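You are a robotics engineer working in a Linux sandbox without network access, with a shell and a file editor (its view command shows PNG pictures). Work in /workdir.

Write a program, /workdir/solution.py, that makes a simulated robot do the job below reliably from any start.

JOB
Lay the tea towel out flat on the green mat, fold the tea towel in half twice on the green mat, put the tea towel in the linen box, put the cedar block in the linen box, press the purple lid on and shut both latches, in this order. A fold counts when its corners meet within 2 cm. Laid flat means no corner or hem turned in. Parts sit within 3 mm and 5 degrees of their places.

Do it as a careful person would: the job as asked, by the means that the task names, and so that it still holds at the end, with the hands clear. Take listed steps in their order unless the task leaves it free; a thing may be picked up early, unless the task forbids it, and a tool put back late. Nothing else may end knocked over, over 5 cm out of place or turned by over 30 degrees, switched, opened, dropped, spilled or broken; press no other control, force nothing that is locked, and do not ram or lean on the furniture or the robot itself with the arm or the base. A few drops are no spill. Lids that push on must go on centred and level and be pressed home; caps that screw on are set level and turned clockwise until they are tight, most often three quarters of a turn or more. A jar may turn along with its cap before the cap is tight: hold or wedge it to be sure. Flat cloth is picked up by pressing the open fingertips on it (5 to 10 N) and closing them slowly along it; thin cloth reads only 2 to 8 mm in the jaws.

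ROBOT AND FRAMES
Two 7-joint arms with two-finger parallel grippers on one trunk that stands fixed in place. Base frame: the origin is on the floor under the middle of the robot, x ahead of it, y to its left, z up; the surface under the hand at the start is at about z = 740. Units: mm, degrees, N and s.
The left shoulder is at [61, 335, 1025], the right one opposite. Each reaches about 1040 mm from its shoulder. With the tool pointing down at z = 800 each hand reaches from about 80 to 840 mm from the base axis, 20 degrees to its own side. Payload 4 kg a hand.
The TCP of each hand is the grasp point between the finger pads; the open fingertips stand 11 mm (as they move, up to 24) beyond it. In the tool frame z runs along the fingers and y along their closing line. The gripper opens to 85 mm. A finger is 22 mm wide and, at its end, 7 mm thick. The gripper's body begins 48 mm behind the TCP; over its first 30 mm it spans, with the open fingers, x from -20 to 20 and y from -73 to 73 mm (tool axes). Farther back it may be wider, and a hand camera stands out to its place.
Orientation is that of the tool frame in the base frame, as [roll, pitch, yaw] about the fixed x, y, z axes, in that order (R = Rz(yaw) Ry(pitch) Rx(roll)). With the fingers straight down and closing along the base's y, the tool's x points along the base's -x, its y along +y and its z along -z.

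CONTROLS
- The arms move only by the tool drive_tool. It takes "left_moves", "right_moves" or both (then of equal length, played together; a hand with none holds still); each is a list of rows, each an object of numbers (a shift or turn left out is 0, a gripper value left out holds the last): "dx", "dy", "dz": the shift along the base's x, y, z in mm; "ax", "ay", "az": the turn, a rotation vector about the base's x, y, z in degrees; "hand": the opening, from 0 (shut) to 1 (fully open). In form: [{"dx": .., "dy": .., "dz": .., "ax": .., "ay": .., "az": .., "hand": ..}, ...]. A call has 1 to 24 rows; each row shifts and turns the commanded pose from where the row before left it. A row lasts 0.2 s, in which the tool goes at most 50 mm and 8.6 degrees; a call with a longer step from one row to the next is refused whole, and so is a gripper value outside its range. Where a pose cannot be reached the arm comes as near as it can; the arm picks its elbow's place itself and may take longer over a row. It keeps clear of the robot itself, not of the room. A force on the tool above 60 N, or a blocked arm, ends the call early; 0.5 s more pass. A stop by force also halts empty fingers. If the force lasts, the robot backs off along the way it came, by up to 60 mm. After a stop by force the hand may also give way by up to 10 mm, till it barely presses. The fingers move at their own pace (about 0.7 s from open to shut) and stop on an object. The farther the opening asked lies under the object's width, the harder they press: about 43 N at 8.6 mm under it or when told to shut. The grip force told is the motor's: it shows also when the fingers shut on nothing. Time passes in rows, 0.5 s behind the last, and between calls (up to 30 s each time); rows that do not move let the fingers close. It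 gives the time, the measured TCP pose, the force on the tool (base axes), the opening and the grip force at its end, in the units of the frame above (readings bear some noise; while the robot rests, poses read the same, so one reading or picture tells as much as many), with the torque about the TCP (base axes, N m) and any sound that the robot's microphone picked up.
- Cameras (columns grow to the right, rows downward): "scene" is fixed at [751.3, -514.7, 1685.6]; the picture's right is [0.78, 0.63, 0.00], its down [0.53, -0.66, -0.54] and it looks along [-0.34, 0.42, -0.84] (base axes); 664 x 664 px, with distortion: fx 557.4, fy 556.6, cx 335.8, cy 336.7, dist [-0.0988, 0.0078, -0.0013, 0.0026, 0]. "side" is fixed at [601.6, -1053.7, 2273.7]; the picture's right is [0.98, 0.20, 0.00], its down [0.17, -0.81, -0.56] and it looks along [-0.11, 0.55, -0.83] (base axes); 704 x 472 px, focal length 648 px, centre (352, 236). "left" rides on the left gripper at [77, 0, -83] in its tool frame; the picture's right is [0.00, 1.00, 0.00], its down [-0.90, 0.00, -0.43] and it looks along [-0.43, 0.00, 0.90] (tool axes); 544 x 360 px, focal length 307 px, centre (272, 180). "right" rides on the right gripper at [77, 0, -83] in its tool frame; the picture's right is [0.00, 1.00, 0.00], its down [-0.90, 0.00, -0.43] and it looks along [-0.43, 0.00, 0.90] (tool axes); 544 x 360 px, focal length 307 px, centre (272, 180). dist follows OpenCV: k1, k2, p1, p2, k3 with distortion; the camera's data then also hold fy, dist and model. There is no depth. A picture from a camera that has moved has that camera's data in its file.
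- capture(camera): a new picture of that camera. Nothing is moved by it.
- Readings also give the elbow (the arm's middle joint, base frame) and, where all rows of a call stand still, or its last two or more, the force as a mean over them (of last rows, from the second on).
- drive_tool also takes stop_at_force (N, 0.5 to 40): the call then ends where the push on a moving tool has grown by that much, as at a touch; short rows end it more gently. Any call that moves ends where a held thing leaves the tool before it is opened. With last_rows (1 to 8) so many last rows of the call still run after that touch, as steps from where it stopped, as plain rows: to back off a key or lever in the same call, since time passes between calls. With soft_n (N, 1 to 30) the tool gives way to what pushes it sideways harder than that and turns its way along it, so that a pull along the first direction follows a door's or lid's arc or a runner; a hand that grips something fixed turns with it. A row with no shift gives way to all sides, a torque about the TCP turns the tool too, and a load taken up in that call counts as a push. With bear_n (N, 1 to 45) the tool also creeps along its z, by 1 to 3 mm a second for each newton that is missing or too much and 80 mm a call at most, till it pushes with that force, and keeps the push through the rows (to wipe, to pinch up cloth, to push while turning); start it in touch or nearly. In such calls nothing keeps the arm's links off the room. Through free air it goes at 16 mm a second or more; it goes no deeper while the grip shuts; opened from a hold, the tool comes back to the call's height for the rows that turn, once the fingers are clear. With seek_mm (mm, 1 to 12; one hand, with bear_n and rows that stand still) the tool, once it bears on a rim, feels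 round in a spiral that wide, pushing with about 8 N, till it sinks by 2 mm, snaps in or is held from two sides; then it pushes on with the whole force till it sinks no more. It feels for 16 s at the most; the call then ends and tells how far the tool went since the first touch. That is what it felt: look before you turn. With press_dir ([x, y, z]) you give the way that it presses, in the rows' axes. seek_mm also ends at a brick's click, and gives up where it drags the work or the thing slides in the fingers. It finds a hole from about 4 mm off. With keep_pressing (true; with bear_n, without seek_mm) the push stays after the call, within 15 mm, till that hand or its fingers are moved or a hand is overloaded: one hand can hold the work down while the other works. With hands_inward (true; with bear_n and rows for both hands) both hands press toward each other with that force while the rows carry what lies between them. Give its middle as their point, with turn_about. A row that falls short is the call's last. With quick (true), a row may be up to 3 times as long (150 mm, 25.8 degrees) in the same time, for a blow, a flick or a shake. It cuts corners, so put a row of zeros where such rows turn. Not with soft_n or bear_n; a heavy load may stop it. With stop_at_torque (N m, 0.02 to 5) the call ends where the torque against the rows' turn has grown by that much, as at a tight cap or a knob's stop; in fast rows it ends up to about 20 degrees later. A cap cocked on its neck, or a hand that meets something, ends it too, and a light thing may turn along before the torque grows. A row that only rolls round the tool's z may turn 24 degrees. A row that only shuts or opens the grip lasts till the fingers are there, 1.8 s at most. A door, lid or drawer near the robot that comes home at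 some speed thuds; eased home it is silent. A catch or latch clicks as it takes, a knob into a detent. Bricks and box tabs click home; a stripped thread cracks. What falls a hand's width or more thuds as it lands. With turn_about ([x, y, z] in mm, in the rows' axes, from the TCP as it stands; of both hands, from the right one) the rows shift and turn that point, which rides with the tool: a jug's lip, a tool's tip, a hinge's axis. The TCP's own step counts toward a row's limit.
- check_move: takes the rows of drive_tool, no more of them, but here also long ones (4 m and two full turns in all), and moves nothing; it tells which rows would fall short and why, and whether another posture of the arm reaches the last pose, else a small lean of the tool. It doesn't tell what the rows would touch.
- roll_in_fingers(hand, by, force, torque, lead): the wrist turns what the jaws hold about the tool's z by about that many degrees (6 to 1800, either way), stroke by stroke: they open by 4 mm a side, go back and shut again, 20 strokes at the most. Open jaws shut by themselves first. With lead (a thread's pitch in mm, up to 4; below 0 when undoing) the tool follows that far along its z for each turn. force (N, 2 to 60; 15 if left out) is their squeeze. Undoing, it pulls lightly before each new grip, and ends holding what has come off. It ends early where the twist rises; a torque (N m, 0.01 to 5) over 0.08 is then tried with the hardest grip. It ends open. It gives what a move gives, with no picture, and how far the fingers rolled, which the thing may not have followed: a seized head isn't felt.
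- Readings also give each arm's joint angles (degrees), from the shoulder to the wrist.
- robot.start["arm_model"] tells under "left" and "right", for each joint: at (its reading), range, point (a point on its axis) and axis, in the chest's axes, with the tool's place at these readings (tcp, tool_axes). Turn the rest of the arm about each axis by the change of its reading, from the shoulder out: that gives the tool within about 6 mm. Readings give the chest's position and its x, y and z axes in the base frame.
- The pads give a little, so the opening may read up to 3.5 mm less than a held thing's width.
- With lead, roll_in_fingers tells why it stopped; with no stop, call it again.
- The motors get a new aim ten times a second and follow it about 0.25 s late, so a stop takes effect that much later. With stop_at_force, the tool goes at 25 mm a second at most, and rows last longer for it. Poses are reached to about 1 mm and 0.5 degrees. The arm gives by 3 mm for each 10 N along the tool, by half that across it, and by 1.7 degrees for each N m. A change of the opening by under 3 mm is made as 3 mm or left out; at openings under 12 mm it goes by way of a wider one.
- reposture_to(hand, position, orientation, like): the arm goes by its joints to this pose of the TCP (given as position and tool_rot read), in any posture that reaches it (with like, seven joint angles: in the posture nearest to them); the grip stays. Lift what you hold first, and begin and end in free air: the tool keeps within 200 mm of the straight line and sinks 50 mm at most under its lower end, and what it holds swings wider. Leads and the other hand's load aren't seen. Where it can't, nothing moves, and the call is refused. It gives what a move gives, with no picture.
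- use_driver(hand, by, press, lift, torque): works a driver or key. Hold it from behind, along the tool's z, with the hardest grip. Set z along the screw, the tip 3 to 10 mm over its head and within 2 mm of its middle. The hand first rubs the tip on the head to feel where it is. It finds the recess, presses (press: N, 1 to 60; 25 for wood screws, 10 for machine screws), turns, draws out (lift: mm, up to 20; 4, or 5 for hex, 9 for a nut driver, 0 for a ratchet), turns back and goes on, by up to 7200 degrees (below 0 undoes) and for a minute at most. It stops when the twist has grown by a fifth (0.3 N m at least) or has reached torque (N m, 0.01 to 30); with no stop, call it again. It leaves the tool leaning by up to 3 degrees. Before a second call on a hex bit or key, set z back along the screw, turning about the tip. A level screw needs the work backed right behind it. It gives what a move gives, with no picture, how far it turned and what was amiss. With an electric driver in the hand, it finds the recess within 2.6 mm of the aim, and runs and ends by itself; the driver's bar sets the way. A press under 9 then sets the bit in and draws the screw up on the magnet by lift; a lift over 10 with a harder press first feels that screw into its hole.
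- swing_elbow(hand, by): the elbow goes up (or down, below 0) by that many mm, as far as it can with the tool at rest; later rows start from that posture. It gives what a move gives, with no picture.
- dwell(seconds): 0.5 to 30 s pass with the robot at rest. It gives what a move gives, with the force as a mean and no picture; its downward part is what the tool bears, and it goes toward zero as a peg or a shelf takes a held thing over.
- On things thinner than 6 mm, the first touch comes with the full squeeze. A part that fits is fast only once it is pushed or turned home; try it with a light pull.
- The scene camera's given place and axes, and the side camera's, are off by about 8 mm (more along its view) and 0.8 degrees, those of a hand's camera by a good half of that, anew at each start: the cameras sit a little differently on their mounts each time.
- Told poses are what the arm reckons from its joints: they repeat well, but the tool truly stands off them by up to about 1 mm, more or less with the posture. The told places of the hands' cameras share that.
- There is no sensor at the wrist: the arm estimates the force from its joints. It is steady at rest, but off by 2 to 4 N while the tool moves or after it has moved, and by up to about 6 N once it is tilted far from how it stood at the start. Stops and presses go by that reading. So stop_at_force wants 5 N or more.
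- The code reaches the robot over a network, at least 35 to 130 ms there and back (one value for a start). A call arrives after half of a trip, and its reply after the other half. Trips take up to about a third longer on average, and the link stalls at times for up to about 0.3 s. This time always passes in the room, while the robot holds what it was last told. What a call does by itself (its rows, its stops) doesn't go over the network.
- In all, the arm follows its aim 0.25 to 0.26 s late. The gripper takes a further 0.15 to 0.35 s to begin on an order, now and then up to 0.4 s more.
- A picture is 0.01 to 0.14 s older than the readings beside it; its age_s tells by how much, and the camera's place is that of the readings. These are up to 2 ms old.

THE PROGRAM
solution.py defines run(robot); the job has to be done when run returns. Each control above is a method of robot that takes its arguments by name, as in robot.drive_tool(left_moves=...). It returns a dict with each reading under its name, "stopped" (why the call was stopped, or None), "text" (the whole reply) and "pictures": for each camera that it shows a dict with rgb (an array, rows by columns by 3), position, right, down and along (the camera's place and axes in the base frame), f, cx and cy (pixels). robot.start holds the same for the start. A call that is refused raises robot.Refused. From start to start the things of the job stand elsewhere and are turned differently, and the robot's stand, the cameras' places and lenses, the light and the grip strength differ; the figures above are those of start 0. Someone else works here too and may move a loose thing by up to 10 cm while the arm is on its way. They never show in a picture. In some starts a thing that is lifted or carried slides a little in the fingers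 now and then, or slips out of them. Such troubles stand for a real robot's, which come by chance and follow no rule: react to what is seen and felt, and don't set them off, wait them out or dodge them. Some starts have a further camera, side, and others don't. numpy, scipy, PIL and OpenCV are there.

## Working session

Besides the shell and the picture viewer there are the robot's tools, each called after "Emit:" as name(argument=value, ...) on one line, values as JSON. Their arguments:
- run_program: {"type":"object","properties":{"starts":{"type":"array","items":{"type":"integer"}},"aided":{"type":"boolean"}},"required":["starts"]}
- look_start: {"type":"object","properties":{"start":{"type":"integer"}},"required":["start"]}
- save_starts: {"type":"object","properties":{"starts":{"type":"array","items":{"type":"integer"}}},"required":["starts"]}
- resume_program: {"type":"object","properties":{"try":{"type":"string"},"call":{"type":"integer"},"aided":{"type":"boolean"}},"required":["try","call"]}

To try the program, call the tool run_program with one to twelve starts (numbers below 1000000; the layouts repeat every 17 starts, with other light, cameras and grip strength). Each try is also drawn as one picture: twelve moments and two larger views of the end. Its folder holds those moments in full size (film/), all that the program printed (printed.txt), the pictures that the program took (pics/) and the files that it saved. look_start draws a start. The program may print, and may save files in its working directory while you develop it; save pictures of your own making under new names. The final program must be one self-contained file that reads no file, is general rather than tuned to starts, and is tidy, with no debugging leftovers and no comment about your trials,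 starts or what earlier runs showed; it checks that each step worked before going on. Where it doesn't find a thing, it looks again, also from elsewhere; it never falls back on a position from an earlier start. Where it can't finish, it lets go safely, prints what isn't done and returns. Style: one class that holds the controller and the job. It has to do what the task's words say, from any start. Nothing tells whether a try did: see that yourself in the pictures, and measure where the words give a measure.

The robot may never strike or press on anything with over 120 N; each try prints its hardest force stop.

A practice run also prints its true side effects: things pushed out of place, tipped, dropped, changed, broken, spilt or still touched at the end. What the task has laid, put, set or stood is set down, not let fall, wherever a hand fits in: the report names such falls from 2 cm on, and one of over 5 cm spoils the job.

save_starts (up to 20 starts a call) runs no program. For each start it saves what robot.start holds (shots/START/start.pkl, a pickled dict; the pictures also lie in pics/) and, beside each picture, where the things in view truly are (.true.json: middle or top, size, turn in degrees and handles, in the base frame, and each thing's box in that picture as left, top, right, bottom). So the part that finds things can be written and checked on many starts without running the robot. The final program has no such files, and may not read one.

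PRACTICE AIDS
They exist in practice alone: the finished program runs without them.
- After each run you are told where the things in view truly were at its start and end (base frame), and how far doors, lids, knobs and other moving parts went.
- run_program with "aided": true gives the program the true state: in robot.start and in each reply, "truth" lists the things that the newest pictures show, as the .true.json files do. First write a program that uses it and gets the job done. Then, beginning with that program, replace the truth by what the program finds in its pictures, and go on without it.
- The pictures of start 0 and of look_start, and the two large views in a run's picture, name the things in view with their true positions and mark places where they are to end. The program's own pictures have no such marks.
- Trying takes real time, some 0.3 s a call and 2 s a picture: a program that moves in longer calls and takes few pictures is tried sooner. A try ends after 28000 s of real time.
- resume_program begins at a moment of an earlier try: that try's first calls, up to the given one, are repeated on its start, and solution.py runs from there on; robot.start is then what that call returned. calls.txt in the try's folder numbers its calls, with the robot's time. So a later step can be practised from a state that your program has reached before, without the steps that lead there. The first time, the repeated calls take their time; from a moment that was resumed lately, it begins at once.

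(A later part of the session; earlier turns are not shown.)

```bash
cd /workdir && cat solution.py | sed -n 1,420p
```

```text
"""Spreads and folds a tea towel, packs it into the linen box with a cedar block and latches the lid.

A pose is an array [x, y, z, yaw, lean_x, lean_y]. With yaw 0 the fingers close along the base's y
and the hand camera looks ahead; the lean (degrees) tips the fingers from straight down toward x and y.
Pictures are judged by their tone: warmth (log R/B), greenness and log brightness, all against the table.
"""
import itertools
import math

import cv2
import numpy as np
from scipy import ndimage
from scipy.optimize import least_squares
from scipy.spatial.transform import Rotation

SIDE = {'left': 1, 'right': -1}
TABLE_Z = 740.0
MAT_Z = TABLE_Z + 3
MAT_SIZE = (320.0, 450.0)
CAMERA_AT = np.array([77.0, 0.0, -83.0])
CAMERA_DIP = 25.5
UPPER_ARM, FOREARM, WRIST_TO_TCP = 420.8, 314.4, 309.5
TOWEL_SIZE, PINCH_WIDTH = np.array([392.0, 275.0]), 44.0
SWEEPS = {1: (48.0, 1.0), 2: (48.0, 2.0), 4: (67.0, 4.0)}   # by layers: the opening, and the inner finger's height
LEAST_SPAN, SPLAY = 100.0, 31.0   # the hands come this near each other when their wrists lean this far apart
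BLOCK_SIZE, BOX_SIZE = (50.0, 30.0, 18.0), (282.0, 212.0)
LID_SIZE, LID_ROUNDING, HANDLE_SIZE, HANDLE_HEIGHT = (290.0, 220.0), 42.0, (124.0, 26.0), 13.5
RIM_Z, LID_HOME_Z, LATCH_Z = TABLE_Z + 70, TABLE_Z + 71, TABLE_Z + 45
LATCH_REACH, LATCH_SHUT = 181.0, 156.0
PATIENCE = 2400.0   # seconds after which a towel that will not lie flat is given up


class Unfinished(Exception):
    """A step of the job could not be done."""


def unit(v):
    v = np.asarray(v, float)
    return v / (np.linalg.norm(v) + 1e-12)


def norm(v):
    return float(np.linalg.norm(v))


def heading(v):
    return math.degrees(math.atan2(v[1], v[0]))


def toward(degrees):
    return np.array([math.cos(math.radians(degrees)), math.sin(math.radians(degrees))])


def wrap(degrees, period=360.0):
    return (degrees + period / 2) % period - period / 2


def turn2(degrees):
    return np.column_stack([toward(degrees), toward(degrees + 90)])


def tool_axes(yaw, lean):
    tip = Rotation.from_rotvec([lean[1], -lean[0], 0], degrees=True)
    return (tip * Rotation.from_euler('z', yaw, degrees=True)).as_matrix() @ np.diag([-1.0, 1.0, -1.0])


def other(hand):
    return 'right' if hand == 'left' else 'left'


def finger_length(width):
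    """How far the fingertips stand beyond the TCP at an opening."""
    return float(np.interp(width, (0, 20, 36, 44, 60, 85), (24.1, 23.9, 22.8, 21.8, 19, 11)))


def shifted(pose, dx=0.0, dy=0.0, dz=0.0):
    return pose + [dx, dy, dz, 0, 0, 0]


class Job:
    """The controller of both arms, the eyes, and the steps of the job."""

    def __init__(self, robot):
        self.robot = robot
        self.now = robot.start
        self.shoulder = {hand: np.add(robot.start['arm_model'][hand]['point'][1], robot.start['chest position'])
                         for hand in SIDE}
        self.white = {}
        self.mount_error = {}
        self.mat = None
        self.mat_size = np.array(MAT_SIZE)
        self.places = {}
        self.first_pictures = []
        self.last_picture = None
        self.unfurlings = 0

    # ---------------------------------------------------------------- arms

    def pose(self, hand):
        """The measured pose, with the yaw counted as the wrist is wound."""
        place = np.array(self.now[hand + '_position'], float)
        axes = Rotation.from_euler('xyz', self.now[hand + '_tool_rot'], degrees=True).as_matrix()
        lean = unit(axes[:2, 2]) * math.degrees(math.acos(min(1.0, -axes[2, 2])))
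        yaw = -heading(tool_axes(0, lean).T @ axes[:, 0])
        wound = self.bearing(hand, place) + SIDE[hand] * (180 - self.now[hand + '_joint angles'][6])
        return np.r_[place, wound + wrap(yaw - wound), lean]

    def opening(self, hand):
        return self.now[hand + '_gripper_width']

    def bearing(self, hand, place):
        return heading(np.asarray(place)[:2] - self.shoulder[hand][:2])

    def winding(self, hand, place, yaw):
        """How far the wrist stands from the middle of its range at this yaw."""
        return wrap(yaw - self.bearing(hand, place) - SIDE[hand] * 175)

    def reaches(self, hand, place, lean):
        fingers = tool_axes(0, lean)[:, 2]
        span = np.asarray(place) - WRIST_TO_TCP * fingers - self.shoulder[hand]
        length = norm(span)
        if not 258 < length < 718:
            return False
        rise = math.atan2(span[2], norm(span[:2])) - math.acos(
            (length ** 2 + FOREARM ** 2 - UPPER_ARM ** 2) / (2 * length * FOREARM))
        forearm = np.r_[unit(span[:2]) * math.cos(rise), math.sin(rise)]
        return forearm @ fingers > math.cos(math.radians(110))

    def least_lean(self, hand, place, way=None, most=60, base=0.0):
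        """The lean nearest to `base`, along `way` from it, with which the hand reaches the place, or None."""
        way = toward(self.bearing(hand, place)) if way is None else way
        for degrees in sorted(range(-most, most + 1, 2), key=abs):
            if self.reaches(hand, place, base + way * degrees):
                return base + way * degrees
        return None

    def aim(self, hand, place, yaw, lean=None):
        """A pose at the place; without a lean it leans as little as the arm's reach allows."""
        if lean is None:
            lean = self.least_lean(hand, place)
        if lean is None:
            raise Unfinished('a place is out of reach')
        return np.r_[place, self.bearing(hand, place) + SIDE[hand] * 175 + self.winding(hand, place, yaw), lean]

    def drive(self, rows, **options):
        """Plays rows, given by hand; tells whether nothing stopped them."""
        self.now = self.robot.drive_tool(**{hand + '_moves': part for hand, part in rows.items()}, **options)
        return not self.now['stopped']

    def move(self, ways, opening=None, step=45.0, settle=0, **options):
        """Moves hands together through their poses; tells whether they all arrived."""
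        ways = {hand: np.atleast_2d(np.array(way, float)) for hand, way in ways.items()}
        paths = {hand: [self.pose(hand)] for hand in ways}
        for leg in range(max(map(len, ways.values()))):
            change = {hand: way[min(leg, len(way) - 1)] - paths[hand][-1] for hand, way in ways.items()}
            count = max(math.ceil(max(norm(c[:3]) / step, norm(c[3:]) / 8, 0.01)) for c in change.values())
            for hand, path in paths.items():
                path += [path[-1] + change[hand] * (k + 1) / count for k in range(count)]
        for path in paths.values():
            path += [path[-1]] * settle
        for first in range(0, len(path) - 1, 24):
            parts = {hand: path[first:first + 25] for hand, path in paths.items()}
            rows = {hand: [self.row(a, b) for a, b in zip(part, part[1:])] for hand, part in parts.items()}
            for hand in rows:
                width = opening.get(hand) if isinstance(opening, dict) else opening
                if width is not None:
                    rows[hand][0]['hand'] = min(1.0, width / 85)
            if not (self.drive(rows, **options) and all(self.is_at(hand, part[-1]) for hand, part in parts.items())):
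                return False
        return True

    def is_at(self, hand, pose):
        error = self.pose(hand) - pose
        return norm(error[:3]) < 10 and norm(error[3:]) < 5

    @staticmethod
    def row(a, b):
        turn = Rotation.from_matrix(tool_axes(b[3], b[4:]) @ tool_axes(a[3], a[4:]).T).as_rotvec(degrees=True)
        return dict(zip(('dx', 'dy', 'dz', 'ax', 'ay', 'az'), map(float, (*(b - a)[:3], *turn))))

    def travel(self, ways, **options):
        """Moves through free air; a hand that falls short is sent on once more."""
        if self.move(ways, **options):
            return True
        ends = {hand: np.atleast_2d(way)[-1] for hand, way in ways.items()}
        return all([self.move({hand: end}) for hand, end in ends.items()])

    def lift(self, hands, height, **options):
        return self.move({hand: shifted(self.pose(hand), dz=height) for hand in hands}, **options)

    def grip(self, hands, width):
        self.drive({hand: [{'hand': min(1.0, width / 85)}] for hand in hands})

    def rest_pose(self, hand):
        """A pose out at the side that leaves room for the other arm."""
        return self.aim(hand, [430, SIDE[hand] * 600, TABLE_Z + 250], SIDE[hand] * 200)

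    def above(self, hand, pose, height):
        """A pose over the given one, drawn toward the middle of the arm's reach as far as that asks."""
        over = shifted(pose, dz=height)
        way = toward(self.bearing(hand, pose)) * (-10 if norm(pose[:2] - self.shoulder[hand][:2]) > 400 else 10)
        for _ in range(15):
            if not self.reaches(hand, over[:3], over[4:]):
                over[:2] += way
        return over

    def level(self, hand):
        """The pose that the hand has, lifted to a height at which it clears all that is on the table."""
        pose = self.pose(hand)
        return self.above(hand, pose, max(0.0, TABLE_Z + 150 - pose[2]))

    def send(self, poses, loaded=False, **options):
        """Takes hands to poses over all that is on the table."""
        self.raise_elbows(poses)
        for _ in range(2):
            for hand, pose in poses.items():
                if self.leans_back(hand) and not loaded:
                    self.unwind(hand, self.aim(hand, [450, SIDE[hand] * 335, TABLE_Z + 230], pose[3]))
            arrived = self.travel({hand: [self.level(hand), pose] for hand, pose in poses.items()}, **options)
            poses = {hand: pose for hand, pose in poses.items()
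                     if self.leans_back(hand) and (not arrived or pose[2] < TABLE_Z + 180)}
            if loaded or not poses:
                break
        return arrived

    def raise_elbows(self, hands, most=45):
        """Brings up elbows that have swung inward, where they are in the other arm's way."""
        for hand in hands:
            if self.now[hand + '_joint angles'][2] > most:
                self.now = self.robot.swing_elbow(hand=hand, by=200)

    def leans_back(self, hand):
        """Whether the upper arm has swung behind the shoulder, from where the hand cannot get down to the table."""
        return self.now[hand + '_joint angles'][1] < -25

    def go(self, poses, **options):
        """Sends hands to poses; a hand without a pose makes room."""
        return self.send({hand: poses.get(hand, self.rest_pose(hand)) for hand in SIDE}, **options)

    def at_tip(self, hand, tip, yaw, lean, width):
        """The pose that puts the point between the fingertips at `tip`."""
        return self.aim(hand, np.asarray(tip, float) - finger_length(width) * tool_axes(yaw, lean)[:, 2], yaw, lean)

    def nearer_hand(self, place):
        return 'left' if place[1] > -60 else 'right'

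    def unwind(self, hand, pose):
        """Takes the arm to a pose in its working posture: elbow up and ahead, the wrist wound as the yaw says."""
        self.travel({hand: self.above(hand, self.pose(hand), max(0.0, pose[2] - self.pose(hand)[2]))})
        turn = Rotation.from_matrix(tool_axes(pose[3], pose[4:])).as_euler('xyz', degrees=True)
        like = [-SIDE[hand] * self.bearing(hand, pose), 25, 0, 100, 0, 70, 5 - SIDE[hand] * self.winding(hand, pose, pose[3])]
        try:
            self.now = self.robot.reposture_to(hand=hand, position=pose[:3].tolist(), orientation=turn.tolist(), like=like)
        except self.robot.Refused:
            self.travel({hand: pose})
    # ---------------------------------------------------------------- eyes

    def view_pose(self, hand, point, height, yaw, tilt=0.0):
        """The pose from which the hand's camera, `height` above the point, sees it clear of the fingers."""
        lean = toward(yaw) * (tilt - CAMERA_DIP)
        back = toward(yaw) * height * math.tan(math.radians(10 - tilt))
        camera = np.asarray(point, float) + np.r_[back, height]
        return self.aim(hand, camera - tool_axes(yaw, lean) @ CAMERA_AT, yaw, lean)

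    def shoot(self, camera):
        self.last_picture = self.develop(camera, self.robot.capture(camera=camera)['pictures'][camera])
        return self.last_picture

    def develop(self, camera, picture):
        """Adds the tone to a picture, and the mask of the pixels that the fingers leave free."""
        log = np.log(cv2.GaussianBlur(picture['rgb'].astype(np.float32), (0, 0), 0.7) + 4)
        tone = np.dstack([log[..., 0] - log[..., 2], log[..., 1] - (log[..., 0] + log[..., 2]) / 2, log.mean(2)])
        picture = dict(picture, camera=camera, tone=tone, free=np.ones(tone.shape[:2], np.uint8))
        if camera in SIDE:
            pose, half = self.pose(camera), self.opening(camera) / 2
            axes = tool_axes(pose[3], pose[4:])
            for side in (-1, 1):
                for block in ([(14, -4, 13, finger_length(2 * half) + 2), (15, -4, 16, -20)],
                              [(22, -2, 24, -12), (22, -half, 72 - half, -50)]):
                    corners = [[x, side * (half + y), z] for reach, *ys, z in block for x in (-reach, reach) for y in ys]
                    outline = self.project(picture, pose[:3] + np.array(corners) @ axes.T)
                    cv2.fillConvexPoly(picture['free'], cv2.convexHull(outline.astype(np.int32)), 0)
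        if camera not in self.white:
            pale = tone[(np.abs(tone[..., 0]) < 0.25) & (np.abs(tone[..., 1]) < 0.1) & (tone[..., 2] > 4)]
            self.white[camera] = np.median(pale, 0) if len(pale) > 500 else np.array([0, 0, 4.7])
        return picture

    def camera_frame(self, picture):
        """The camera's place and axes, set right by the measured error of its mount."""
        axes = np.column_stack([picture['right'], picture['down'], picture['along']])
        error = self.mount_error.get(picture['camera'], np.zeros(6))
        return picture['position'] + axes @ error[:3], axes @ Rotation.from_rotvec(error[3:], degrees=True).as_matrix()

    @staticmethod
    def lens(picture):
        matrix = np.array([[picture['f'], 0, picture['cx'] - 0.5],
                           [0, picture.get('fy', picture['f']), picture['cy'] - 0.5], [0, 0, 1]])
        return matrix, np.array(picture.get('dist', np.zeros(5)), float)

    def project(self, picture, points):
        place, axes = self.camera_frame(picture)
        seen = (np.reshape(points, (-1, 3)) - place) @ axes
        x, y = np.clip(seen[:, :2] / np.maximum(seen[:, 2:], 1e-3), -1.5, 1.5).T
        matrix, (k1, k2, p1, p2, k3) = self.lens(picture)
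        r2 = x * x + y * y
        gain = 1 + r2 * (k1 + r2 * (k2 + r2 * k3))
        bent = np.column_stack([x * gain + 2 * p1 * x * y + p2 * (r2 + 2 * x * x),
                                y * gain + p1 * (r2 + 2 * y * y) + 2 * p2 * x * y])
        return bent * np.diag(matrix)[:2] + matrix[:2, 2]

    def rays(self, picture, pixels):
        flat = cv2.undistortPoints(np.reshape(pixels, (-1, 1, 2)).astype(float), *self.lens(picture))[:, 0]
        return np.column_stack([flat, np.ones(len(flat))]) @ self.camera_frame(picture)[1].T

    def on_plane(self, picture, pixels, z):
        """Where the rays of the pixels meet the level plane at z."""
        place, rays = self.camera_frame(picture)[0], self.rays(picture, pixels)
        return (place + rays * ((z - place[2]) / rays[:, 2:]))[:, :2]

    def sample(self, picture, xy, z):
        """The tone at points (an array of rows by columns by 2) of a level plane, and which of them are in view."""
        pixels = self.project(picture, np.dstack([xy, np.full(xy.shape[:2], z)]))
        pixels = pixels.reshape(xy.shape).astype(np.float32)
        tone = cv2.remap(picture['tone'], pixels, None, cv2.INTER_LINEAR, borderMode=cv2.BORDER_REPLICATE)
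        seen = cv2.remap(picture['free'], pixels, None, cv2.INTER_NEAREST) > 0
        return tone - self.white[picture['camera']], seen

    @staticmethod
    def grid(middle, half, pitch=1.0):
        """Points of the plane round the middle; the first index runs along x, the second along y."""
        xs, ys = (m + np.arange(-h, h + pitch / 2, pitch) for m, h in zip(middle, half))
        return np.dstack(np.meshgrid(xs, ys, indexing='ij'))

    @staticmethod
    def shows(kind, tone):
        """Which points have the colour of that kind of thing."""
        warm, green, bright = np.moveaxis(tone, -1, 0)
        if kind == 'mat':
            return (green > 0.14) & (warm < 0) & (warm > -0.45)
        if kind == 'stripe':
            return (warm < -0.4) & (np.abs(green) < 0.15) & (bright > -1.9)
        if kind == 'linen':
            return (warm > 0.04) & (warm < 0.25) & (np.abs(green) < 0.08) & (bright > -1.2)
        if kind == 'lid':
            return (green < -0.085) & (warm < -0.05) & (bright > -1.9)
        if kind == 'purple':
            return (green < -0.3) & (warm < -0.1)
        if kind == 'cedar':
            return (warm > 0.4) & (green < 0.05) & (green > -0.2) & (bright > -1.9)
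        raise ValueError(kind)

    @staticmethod
    def blobs(mask, clean=3):
        """The connected parts of a mask, largest first."""
        mask = cv2.morphologyEx(mask.astype(np.uint8), cv2.MORPH_OPEN, np.ones((clean, clean), np.uint8))
        count, labels, stats, _ = cv2.connectedComponentsWithStats(mask)
        return [labels == k for k in sorted(range(1, count), key=lambda k: -stats[k, cv2.CC_STAT_AREA])[:12]]

    @staticmethod
    def rectangle(points):
        """Middle, heading of the long side, and (long, short) size of the tightest rectangle round the points."""
        middle, size, angle = cv2.minAreaRect(points.astype(np.float32))
        return np.array(middle), wrap(angle + 90 * (size[1] > size[0]), 180), np.sort(size)[::-1]

    def edge_pixels(self, picture, points, normals, z, channel, levels, reach):
        """Pixels on an edge near the points: going along the normals, a channel of the tone passes from
        about levels[0] to about levels[1]. Returns them with the indices of their points."""
        steps = np.arange(-reach - 5, reach + 5.1, 0.5)
        tone, seen = self.sample(picture, points[:, None] + normals[:, None] * steps[:, None], z)
        share = (tone[..., channel] - levels[0]) / (levels[1] - levels[0])
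        found, kept = [], []
        for k in np.flatnonzero(seen.all(1)):
            jump = np.convolve(share[k], np.r_[np.ones(8), 0, -np.ones(8)] / 8, 'same')
            at = 10 + int(np.argmax(jump[10:-10]))
            inner, outer = tone[k, at - 10:at - 5], tone[k, at + 6:at + 11]
            if abs(share[k, at - 10:at - 5].mean()) > 0.35 or abs(share[k, at + 6:at + 11].mean() - 1) > 0.35:
                continue
            low, high = self.linear(inner).mean(0), self.linear(outer).mean(0)
            mix = (self.linear(tone[k, at - 6:at + 7]) - low) @ (high - low) / norm(high - low) ** 2
            found.append(points[k] + normals[k] * (steps[at] + 0.5 * (6.5 - np.clip(mix, 0, 1).sum())))
            kept.append(k)
        found = np.reshape(found, (-1, 2))
        return self.project(picture, np.column_stack([found, np.full(len(found), z)])), np.array(kept, int)

    @staticmethod
    def linear(tone):
        """Red, green and blue of a tone."""
        return np.exp(tone @ np.array([[0.5, 0, -0.5], [-1 / 3, 2 / 3, -1 / 3], [1, 1, 1]]))

    # ---------------------------------------------------------------- the mat, and the cameras' mounts

    def on_mat(self, x, y, z=0.0):
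        """The place that lies at x, y from the mat's middle, along its sides, and z over it."""
        return np.r_[self.mat[:2] + turn2(self.mat[2]) @ [x, y], MAT_Z + z]

    def mat_coordinates(self, xy):
        return (np.asarray(xy)[..., :2] - self.mat[:2]) @ turn2(self.mat[2])

    def spot_mat(self, pictures):
        xy = self.grid((500, 0), (400, 600), 4)
        green = np.zeros(xy.shape[:2], bool)
        for picture in pictures:
            tone, seen = self.sample(picture, xy, MAT_Z)
            green |= self.shows('mat', tone) & seen
        for blob in self.blobs(green)[:1]:
            middle, angle, size = self.rectangle(xy[blob])
            if np.all(np.abs(size[::-1] - MAT_SIZE) < 60):
                return np.r_[middle, wrap(angle - 90, 180)]
        return None

    def find_mat(self):
        pictures = [self.develop(camera, picture) for camera, picture in self.robot.start['pictures'].items()]
        self.mat = self.spot_mat(pictures)
        self.first_pictures = pictures
        for hand in SIDE:
            if self.now[hand + '_joint angles'][6] < 0:
                self.unwind(hand, self.aim(hand, [400, SIDE[hand] * 430, TABLE_Z + 270], SIDE[hand] * 180))
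        for x in (420, 320, 540):
            if self.mat is None:
                self.travel({hand: self.view_pose(hand, [x, side * 220, MAT_Z], 440, 180) for hand, side in SIDE.items()})
```

```bash
cd /workdir && cat src/50_cloth.py src/54_fold.py
```

```text
    # ---------------------------------------------------------------- handling cloth

    def plan_pinch(self, hand, xy, closing, swing=0.0, slants=(0, 15, -15, 30, -30)):
        """The pose at which the open fingertips stand round xy and close along the heading `closing`, with room in
        the wrist to turn on by `swing`, or None. It leans only across that line, so that both fingers touch."""
        if self.beside_box_wall(xy):
            return None
        z = (MAT_Z if self.over_mat(xy) else TABLE_Z) + 2
        plans = []
        for slant, quarter in itertools.product(slants, (90, -90)):
            yaw = closing + slant + quarter
            wound = max(abs(self.winding(hand, xy, yaw) + turn) for turn in (0, swing))
            lean = self.least_lean(hand, np.r_[xy, z + 30], toward(yaw), 24)
            if lean is not None and wound < 160:
                tip = np.r_[xy + unit(lean) * min(6, norm(lean)), z + 0.19 * norm(lean)]
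                plans.append((abs(slant) + norm(lean) + 0.05 * wound, self.at_tip(hand, tip, yaw, lean, PINCH_WIDTH)))
        return min(plans, key=lambda plan: plan[0])[1] if plans else None

    def beside_box_wall(self, xy):
        """Whether a hand that comes down there would push the box."""
        box = self.places['box']
        return abs(np.max(np.abs((xy - box[:2]) @ turn2(box[2])) - np.array(BOX_SIZE) / 2)) < 48

    def plan_corner(self, hand, corner, goal):
        """The pose that pinches a corner, closing along its long edge, and the yaw with which the hand
        then has that edge run along the heading `goal`; None if the hand can't do that."""
        swing = wrap(goal - heading(corner['long']))
        pose = self.plan_pinch(hand, corner['place'] + corner['long'] * 27 + corner['short'] * 12, heading(corner['long']), swing)
        return None if pose is None else (pose, pose[3] + swing)

    def plan_tip(self, hand, tip, goal):
        """The same for a bunched tip, taken between the fingers; `goal` is the heading for the way into the cloth."""
        swing = wrap(goal - heading(tip['inward']))
        pose = self.plan_pinch(hand, tip['place'] + tip['inward'] * 24, heading(tip['inward']) + 90, swing)
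        return None if pose is None else (pose, pose[3] + swing)

    def hover(self, poses):
        """Takes the hands, opened for a pinch, over their poses."""
        self.send({hand: self.above(hand, pose, 105) for hand, pose in poses.items()}, opening=PINCH_WIDTH)

    def corners_below(self, hand, place, half):
        return self.see_corners(self.shoot(hand), place, (half, half), MAT_Z + 2 * self.over_mat(place))

    @staticmethod
    def same_corner(corner, found, within):
        """The one of the corners found that lies like the given one, or None."""
        return next((new for new in found if norm(new['place'] - corner['place']) < within
                     and min(new['long'] @ corner['long'], new['short'] @ corner['short']) > 0.7), None)

    def corner_again(self, hand, corner, within):
        """The same corner as the hovering hand sees it now, or else as it was seen before."""
        return self.same_corner(corner, self.corners_below(hand, corner['place'], within + 60), within) or corner

    def press(self, hands, force, rows=7):
        self.drive({hand: [{}] * rows for hand in hands}, bear_n=force, press_dir=[0, 0, -1])

    def shut(self, hands):
        """Waits till the shutting fingers squeeze."""
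        for _ in range(5):
            if min(self.now[hand + '_gripper_force'] for hand in hands) < 15:
                self.drive({hand: [{'hand': 0}] for hand in hands})

    def pinch(self, poses):
        """Presses the open fingertips on the cloth, shuts them slowly along it and lifts them a little;
        tells whether all hands hold it."""
        self.move({hand: shifted(pose, dz=6) for hand, pose in poses.items()}, opening=PINCH_WIDTH, step=25)
        self.press(poses, 7)
        widths = [*np.arange(PINCH_WIDTH, 12, -6), 0]
        rows = [{'dx': 0.3 * (-1) ** k, 'dz': finger_length(b) - finger_length(a), 'hand': float(b / 85)}
                for k, (a, b) in enumerate(zip(widths, widths[1:]))]
        self.drive({hand: rows + [{}] * 3 for hand in poses})
        self.shut(poses)
        self.trace('pinched', poses)
        self.lift(poses, 15, step=8)
        self.trace('lifted', poses)
        return all(map(self.holds_cloth, poses))

    def pinch_firmly(self, poses, inward):
        """Pinches; a hand that comes up empty tries again, farther along its way into the cloth."""
        for depth in (0, 7, 14):
            if self.pinch({hand: shifted(pose, *inward[hand] * depth) for hand, pose in poses.items()}):
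                return True
            poses = {hand: pose for hand, pose in poses.items() if not self.holds_cloth(hand)}
            self.lift(poses, 10)
            self.grip(poses, PINCH_WIDTH)
        return False

    def plan_sweep(self, hand, edge, inward, layers, stance):
        """Poses, each with its opening, in which the inner finger rests on so many layers of cloth while the outer
        one slides over the mat and gathers their edge. The hand has about the yaw of `stance`, and that part of
        its lean which lies along the edge. It rises later than the shutting fingers lengthen, since they may lag."""
        width, rise = SWEEPS[layers]
        yaw = stance[0] + wrap(heading(inward) + 90 - stance[0], 180)
        along = toward(yaw)
        across = self.least_lean(hand, np.r_[edge + inward * 15, MAT_Z + 24], along, 24, along * (along @ stance[1:]))
        if across is None:
            raise Unfinished("the towel's edge is out of reach")
        way = []
        for opening in (*np.arange(width, 12, -6), 0):
            half, tilt = max(opening, 6) / 2, min(rise / (max(opening, 14) + 7), 0.095)
            tip = np.r_[edge + inward * (width - 4 - half), MAT_Z + 3 + (half + 7) * tilt + 0.19 * norm(across)]
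            way.append((self.at_tip(hand, tip, yaw, across + inward * math.degrees(tilt), min(width, opening + 12)), opening))
        return way

    def sweep(self, ways):
        """Moves hands and fingers through such ways."""
        self.drive({hand: [dict(self.row(a, b), hand=float(opening / 85))
                           for (a, _), (b, opening) in zip(way, way[1:])] + [{}] * 3 for hand, way in ways.items()})
        for hand, way in ways.items():
            if abs(self.opening(hand) - way[-1][1]) > 13:
                self.grip([hand], way[-1][1])

    def gather_edge(self, edges, inward, layers):
        """Sweeps up the edge over which the hands hover, and lifts it. Where cloth is seen to stay on the mat, they
        set the edge back and, if it is a single one, sweep again. Tells whether all layers came."""
        for depth in (0, 4, -3) if layers == 1 else (0,):
            ways = {hand: self.plan_sweep(hand, edge + inward[hand] * depth, inward[hand], layers, self.pose(hand)[3:])
                    for hand, edge in edges.items()}

            def through(steps):
                return {hand: [shifted(way[-1][0], *inward[hand] * on, z) for on, z in steps] for hand, way in ways.items()}

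            self.move({hand: shifted(way[0][0], dz=15) for hand, way in ways.items()}, opening=SWEEPS[layers][0], step=25)
            self.move({hand: shifted(way[0][0], dz=-3) for hand, way in ways.items()}, step=6)
            self.press(ways, 11, 5)
            self.trace('pressed', ways)
            self.sweep(ways)
            if layers == 4:
                self.shut(ways)
            self.trace('swept', ways)
            self.travel(through([(10, 28), (32, 58)]), step=14)
            if all([self.holds_cloth(hand) and not (layers > 1 and self.layer_left(hand, edge, inward[hand], layers))
                    for hand, edge in edges.items()]):
                return True
            self.say('LAYER LEFT', [self.opening(hand) for hand in SIDE])
            self.move(through([(10, 28), (0, 3)]), step=14)
            self.sweep({hand: way[::-1] for hand, way in ways.items()})
            self.peek('back')
        return False

    def layer_left(self, hand, edge, inward, layers):
        """Whether cloth still lies where the lifted edge was, or one of the four corners dangles from the hand."""
        xy = edge + self.grid((50, 0), (45, 70)) @ turn2(heading(inward)).T
        tone, seen = self.sample(self.shoot(hand), xy, MAT_Z + 5)
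        inside = seen & self.over_mat(xy, 5)
        cloth = ndimage.binary_opening(inside & ~self.shows('mat', tone), np.ones((3, 3)))
        bare = cloth.argmax(0)[inside.all(0) & cloth.any(0)][::-1]
        dangle = np.max(np.maximum.accumulate(bare) - bare, initial=0)
        self.say('covered', hand, cloth[:36].sum(), dangle)
        if hand == 'right':
            return cloth[:36].sum() > 650
        return cloth[:36].sum() > 100 or layers == 4 and dangle > 18

    def unroll_hem(self, outward, length):
        """Lets go of a hem that lies rolled on top. The fingers open ahead only, and the rear one strokes the roll outward."""
        self.grip(SIDE, 13)
        steps = [(5, 22), (5, 30)] + [((length - 10) / 4, 30)] * 4
        self.drive({hand: [{'dx': float(outward[0] * on), 'dy': float(outward[1] * on), 'dz': -0.5, 'hand': width / 85}
                           for on, width in steps] for hand in SIDE})
        self.peek('sprung')
        self.move({hand: self.above(hand, self.pose(hand), 110) for hand in SIDE}, step=25)

    def holds_cloth(self, hand):
        return 0.6 < self.opening(hand) < (24 if self.now[hand + '_gripper_force'] > 2 else 10)

    def span(self):
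        return norm(self.pose('left')[:2] - self.pose('right')[:2])

    def draw_taut(self, longest):
        """Moves the hands apart till the cloth between them pulls, and returns their span."""
        way = unit(self.pose('left')[:2] - self.pose('right')[:2]) * max(1.0, longest - self.span()) / 2
        self.move({hand: shifted(self.pose(hand), *(side * way)) for hand, side in SIDE.items()}, step=4, stop_at_force=4)
        self.trace('taut')
        return self.span()

    def holding(self, hand, tip, yaw, lean=0.0):
        """The pose that has the shut fingertips at `tip`, with the wrist wound to that yaw, and as near to
        that lean as the arm's reach allows."""
        lean = self.least_lean(hand, np.add(tip, [0, 0, finger_length(0)]), base=lean)
        if lean is None:
            raise Unfinished('a place is out of reach')
        return np.r_[tip - finger_length(0) * tool_axes(yaw, lean)[:, 2], yaw, lean]

    def stations(self, yaws, line, course, origin, splay=None):
        """The poses of hands that carry cloth along a course. A station is x, y, z from the origin (an x, y and
        heading); the left fingertips stand off it by half of `line`, the right ones by as much the other way.
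        With `splay`, the wrists lean apart by so many degrees."""
        line = turn2(origin[2]) @ line
        return {hand: [self.holding(hand, np.r_[origin[:2] + turn2(origin[2]) @ [x, y] + SIDE[hand] * line / 2, MAT_Z + z],
                                    yaw, -SIDE[hand] * unit(line) * splay[hand] if splay else 0.0)
                       for x, y, z in course] for hand, yaw in yaws.items()}

    def follow(self, ways, step):
        """Carries cloth through poses; hands that fall short go on from where they are. Tells whether they came
        to the end with the cloth."""
        for _ in range(4):
            arrived = self.move(ways, step=step)
            if arrived or not all(map(self.holds_cloth, ways)):
                break
            hand, way = next(iter(ways.items()))
            place = self.pose(hand)[:3]
            detours = [norm(place - a[:3]) + norm(place - b[:3]) - norm(a[:3] - b[:3]) for a, b in zip(way, way[1:])]
            ahead = int(np.argmin(detours)) + 1 if detours and min(detours) < 15 else 0
            ways = {hand: way[ahead:] for hand, way in ways.items()}
        return arrived and all(map(self.holds_cloth, ways))

    def carry(self, yaws, line, course, step=35):
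        """Carries cloth along a course over the mat."""
        return self.follow(self.stations(yaws, line, course, self.mat), step)

    def release(self, hands, width=24):
        self.grip(hands, width)
        self.move({hand: self.above(hand, self.pose(hand), 90) for hand in hands}, step=25)

    def put_down(self):
        """Sets down on the mat whatever cloth the hands hold, and takes them away."""
        hands = [hand for hand in SIDE if self.holds_cloth(hand)]
        self.say('put down', hands)
        if len(hands) == 1 and self.pose(hands[0])[2] > MAT_Z + 70:
            hand, side = hands[0], SIDE[hands[0]]
            self.send({other(hand): self.rest_pose(other(hand))})
            course = [(0, -side * 60, self.pose(hand)[2] - MAT_Z - 24), (0, side * 150, 25)]
            self.carry({hand: self.pose(hand)[3]}, (0, 0), course)
        elif hands:
            self.travel({hand: shifted(self.pose(hand), dz=min(0.0, MAT_Z + 50 - self.pose(hand)[2])) for hand in hands})
        self.release(hands or list(SIDE), PINCH_WIDTH)

    # ---------------------------------------------------------------- folding the towel

    def look_close(self, hand):
        """The towel as a hovering hand sees it."""
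        return self.see_towel(self.shoot(hand), self.mat[:2], (200, 250))

    def upright(self, hand, xy, z, yaw):
        """The pose that has the fingertips, opened for a pinch, round xy and z over the mat."""
        return self.at_tip(hand, np.r_[xy, MAT_Z + z], yaw, (0, 0), PINCH_WIDTH)

    def leave_crease(self, way):
        """Lets go of a crease that lies on the mat, so that it stays at the towel's edge."""
        self.grip(SIDE, 22)
        self.move({hand: [shifted(self.pose(hand), *way * 6, 10), shifted(self.pose(hand), *way * 15, 70)]
                   for hand in SIDE}, step=15)

    def fold_ends(self, frame):
        """The first fold: the hands lift the towel by the middles of its long edges, and drape it down again
        with its ends together. Tells whether they held it to the end."""
        edges = dict(left=frame['places'][[1, 2]].mean(0), right=frame['places'][[0, 3]].mean(0))
        angle = heading(edges['left'] - edges['right'])

        def grips():
            return {hand: self.upright(hand, edge - SIDE[hand] * 13 * toward(angle), 2, angle + 180)
                    for hand, edge in edges.items()}

        for hand, pose in grips().items():
            self.hover({hand: pose})
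        for hand, side in SIDE.items():
            towel = self.look_close(hand)
            if towel is None:
                return False
            edge = self.cloth_ends(towel, *self.middle_line(towel, edges[hand], angle))[int(side > 0)]
            self.say('edge middle', hand, edges[hand], edge)
            if norm(edge - edges[hand]) > 12:
                return False
            edges[hand] = edge
        angle = heading(edges['left'] - edges['right'])
        yaws = {hand: side * 180 + self.mat[2] for hand, side in SIDE.items()}
        crease = np.clip(-120 - self.mat[1], -140, -100)   # where both hands will reach the hems
        up = [(0, 20, 60), (0, 50, 190), (0, crease + 295, 210)]
        down = [(0, crease + y, z) for y, z in ((260, 185), (195, 158), (120, 112), (35, 45), (0, 8))]
        if not (self.pinch(grips()) and self.carry(yaws, (self.span(), 0), up, step=30)):
            return False
        line = (self.draw_taut(275) - 4, 0)
        self.peek('drape1')
        if not self.carry(yaws, line, down, step=25):
            return False
        self.leave_crease(toward(self.mat[2] - 90))
        self.send({'right': self.rest_pose('right')})
        return True

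    def take_side(self, towel, turn, layers, insets, stances):
        """Takes the folded towel by the side that faces `turn` degrees from straight ahead, each hand at its inset
        from an end of that side. Returns the place on it midway between the hands, with the heading that it faces;
        None if they don't hold it."""
        middle, angle, _ = self.rectangle(towel['outline'])
        angle = self.mat[2] + turn + wrap(angle - self.mat[2], 90)
        out, along = toward(angle), toward(angle + 90)
        reach, length = (np.max((towel['outline'] - middle) @ axis) - 2 for axis in (out, along))
        edges = {hand: middle + out * reach + side * along * (length - insets[hand]) for hand, side in SIDE.items()}
        self.hover({hand: self.plan_sweep(hand, edge, -out, layers, stances[hand])[0][0] for hand, edge in edges.items()})
        for hand in SIDE:
            close = self.look_close(hand)
            if close is None:
                return None
            edge = self.cloth_ends(close, edges[hand], angle)[1]
            self.say('side', hand, edges[hand], edge)
            if norm(edge - edges[hand]) > 14:
                return None
            edges[hand] = edge
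        edges['left'] += along * max(0.0, LEAST_SPAN - (edges['left'] - edges['right']) @ along)
        if not self.gather_edge(edges, dict.fromkeys(SIDE, -out), layers):
            return None
        return np.r_[np.mean(list(edges.values()), 0), angle]

    def fold_sides(self, towel):
        """The second fold: the hands turn the far side over on to the near one. Tells whether they held it to the end."""
        origin = self.take_side(towel, 0, 2, dict(left=12, right=35), dict.fromkeys(SIDE, (90, 0, 0)))
        if origin is None:
            return False
        origin[:2] -= toward(origin[2]) * (self.rectangle(towel['outline'])[2][0] / 2 - 2)
        course = [(35, 0, 76), (0, 0, 80), (-55, 0, 60), (-83, -1, 28), (-92, -1, 12)]
        if not self.follow(self.stations({hand: self.pose(hand)[3] for hand in SIDE}, (0, self.span()), course, origin), 14):
            return False
        self.flatten_hem(-toward(origin[2]))
        return True

    def flatten_hem(self, outward):
        """Lets go of a hem of two layers that has been turned over. The rear finger stays put, then rolls the hem
        open as it rises. The front finger pats it down, and both arch it a little, which takes out its curl."""
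        holds = {hand: (self.fingertips(hand), self.pose(hand)) for hand in SIDE}

        def through(*steps):
            return {hand: [self.at_tip(hand, np.r_[tip + outward * on, MAT_Z + z], pose[3], pose[4:], 48) for on, z in steps]
                    for hand, (tip, pose) in holds.items()}

        self.grip(SIDE, 16)
        self.drive({hand: [{'dx': float(outward[0] * on), 'dy': float(outward[1] * on), 'dz': -0.7, 'hand': width / 85}
                           for on, width in ((0, 26), (5, 38), (6, 48), (5, 48))] for hand in SIDE})
        self.move(through((30, 14), (46, 32), (46, 38)), step=8)
        self.peek('sprung')
        self.move(through((-29, 38), (-29, 20)), step=25)
        self.move(through((-7, 15), (11, 6)), step=7)
        self.press(SIDE, 5, 2)
        self.drive({hand: [{'hand': 38 / 85}, {'hand': 30 / 85, 'dz': 1.0}, {'dz': 1.0}] for hand in SIDE})
        self.travel({hand: self.above(hand, self.pose(hand), 110) for hand in SIDE}, opening=48, step=30)

    def fingertips(self, hand):
        """The x and y of the shut fingertips."""
        return self.backed(self.pose(hand), -finger_length(0))[:2]

    def lift_into_box(self, towel, overhang, box):
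        """Takes the folded towel by its hems, with all corners in the left hand, and draws it over the rim and down
        on to the box's floor, where the fingers pat the hems flat. Tells whether the hands held it to the end."""
        stances = dict(left=(180, 0, 0), right=(-180, -SPLAY, 0))
        start = self.take_side(towel, 90, 4, dict(left=27 + max(0, overhang), right=12), stances)
        if start is None:
            return False
        line = (0, norm(self.fingertips('left') - self.fingertips('right')))

        def stations(origin, course, share):
            yaws = {hand: side * 180 - 90 + origin[2] for hand, side in SIDE.items()}
            splay = dict(left=0.45 * share * SPLAY, right=(1 - 0.45 * share) * SPLAY)
            return self.stations(yaws, line, [(x, 0, z) for x, z in course], origin, splay)

        over = start - np.r_[toward(start[2]) * 105, 20]
        end = box + np.r_[turn2(box[2]) @ [-165, 0], 0]
        legs = [stations(start, [(-90, 130)], 0)]
        legs += [stations(over + (end - over) * share, [(0, 257)], share) for share in np.linspace(0, 1, 6)]
        self.raise_elbows(['right'], 15)
        if not self.follow({hand: [leg[hand][0] for leg in legs] for hand in SIDE}, 26):
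            return False
        self.peek('over'); self.trace('over')
        if not self.follow(stations(end, [(0, 205), (55, 188), (105, 158), (145, 105), (172, 60), (195, 30), (224, 20)], 1), 16):
            return False
        self.trace('in')
        self.grip(SIDE, 52)
        self.peek('released')
        self.move(stations(end, [(224, 48), (207, 48), (207, 6)], 1), step=14)
        self.press(SIDE, 5, 3)
        self.move(stations(end, [(207, 120)], 1), step=20)
        return True

    def lies_folded(self, towel, size):
        """Whether the towel lies on the mat as a clean rectangle, its size that of the fold with the bulge of its edges."""
        if towel is None:
            return False
        seen, band = (self.rectangle(towel[part])[2] for part in ('outline', 'stripes'))
        self.say('CHECK', seen, 100 * towel['area'] / np.prod(seen), band)
        return (np.all(np.abs(seen - 7 - size) < (9, 6)) and towel['area'] > 0.935 * np.prod(seen) and band[1] < 52
                and self.over_mat(towel['outline'], -3).all())

    def overhang(self, before, towel):
        """How far the corners that the second fold has turned over reach beyond those that stayed where they were."""
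        outlines = (self.mat_coordinates(each['outline']) for each in (before, towel))
        first, second = (line[line[:, 1] > line[:, 1].max() - 35, 0].min() for line in outlines)
        self.say('OVER', first - second)
        return first - second

    def lies_in_box(self, box):
        """Whether the towel's stripes show as one straight band on the floor of the box."""
        xy = self.grid(box[:2], (200, 170))
        tone, seen = self.sample(self.look_at('right', box, 330, -90), xy, TABLE_Z + 12)
        stripes = xy[ndimage.binary_opening(self.shows('stripe', tone) & seen, np.ones((3, 3)))]
        inside = stripes[np.all(np.abs((stripes - box[:2]) @ turn2(box[2])) < (125, 95), axis=1)]
        self.say('CHECK stripes', len(stripes), len(inside), len(inside) and self.rectangle(inside)[2])
        return len(inside) > 2000 and np.all(np.abs(self.rectangle(inside)[2] - (148, 48)) < 28)

    def pack_towel(self):
        """Lays the towel flat, folds it twice and puts it in the box. After each step it goes on from what it sees:
        a towel that no longer lies folded is laid flat anew."""
        before, towel, folds = None, None, 0
        for _ in range(20):
            if folds == 2 and self.lies_folded(towel, TOWEL_SIZE / 2) and self.overhang(before, towel) < 13:
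                box = self.find_box()
                held = self.lift_into_box(towel, self.overhang(before, towel), box)
                self.say('STEP IN', held)
                if held and self.lies_in_box(self.find_box()):
                    self.res(3)
                    return
                folds = 0
            elif folds == 1 and self.lies_folded(towel, (TOWEL_SIZE[1], TOWEL_SIZE[0] / 2)):
                held = self.fold_sides(towel)
                self.say('STEP F2', held)
                folds = 2 * held
            else:
                held = self.fold_ends(self.spread_towel(towel))
                self.say('STEP F1', held)
                folds = int(held)
            if not held:
                self.put_down()
            before, towel = towel, self.look_at_mat()
            self.res(folds)
        raise Unfinished('the tea towel is not folded and in the box')
```

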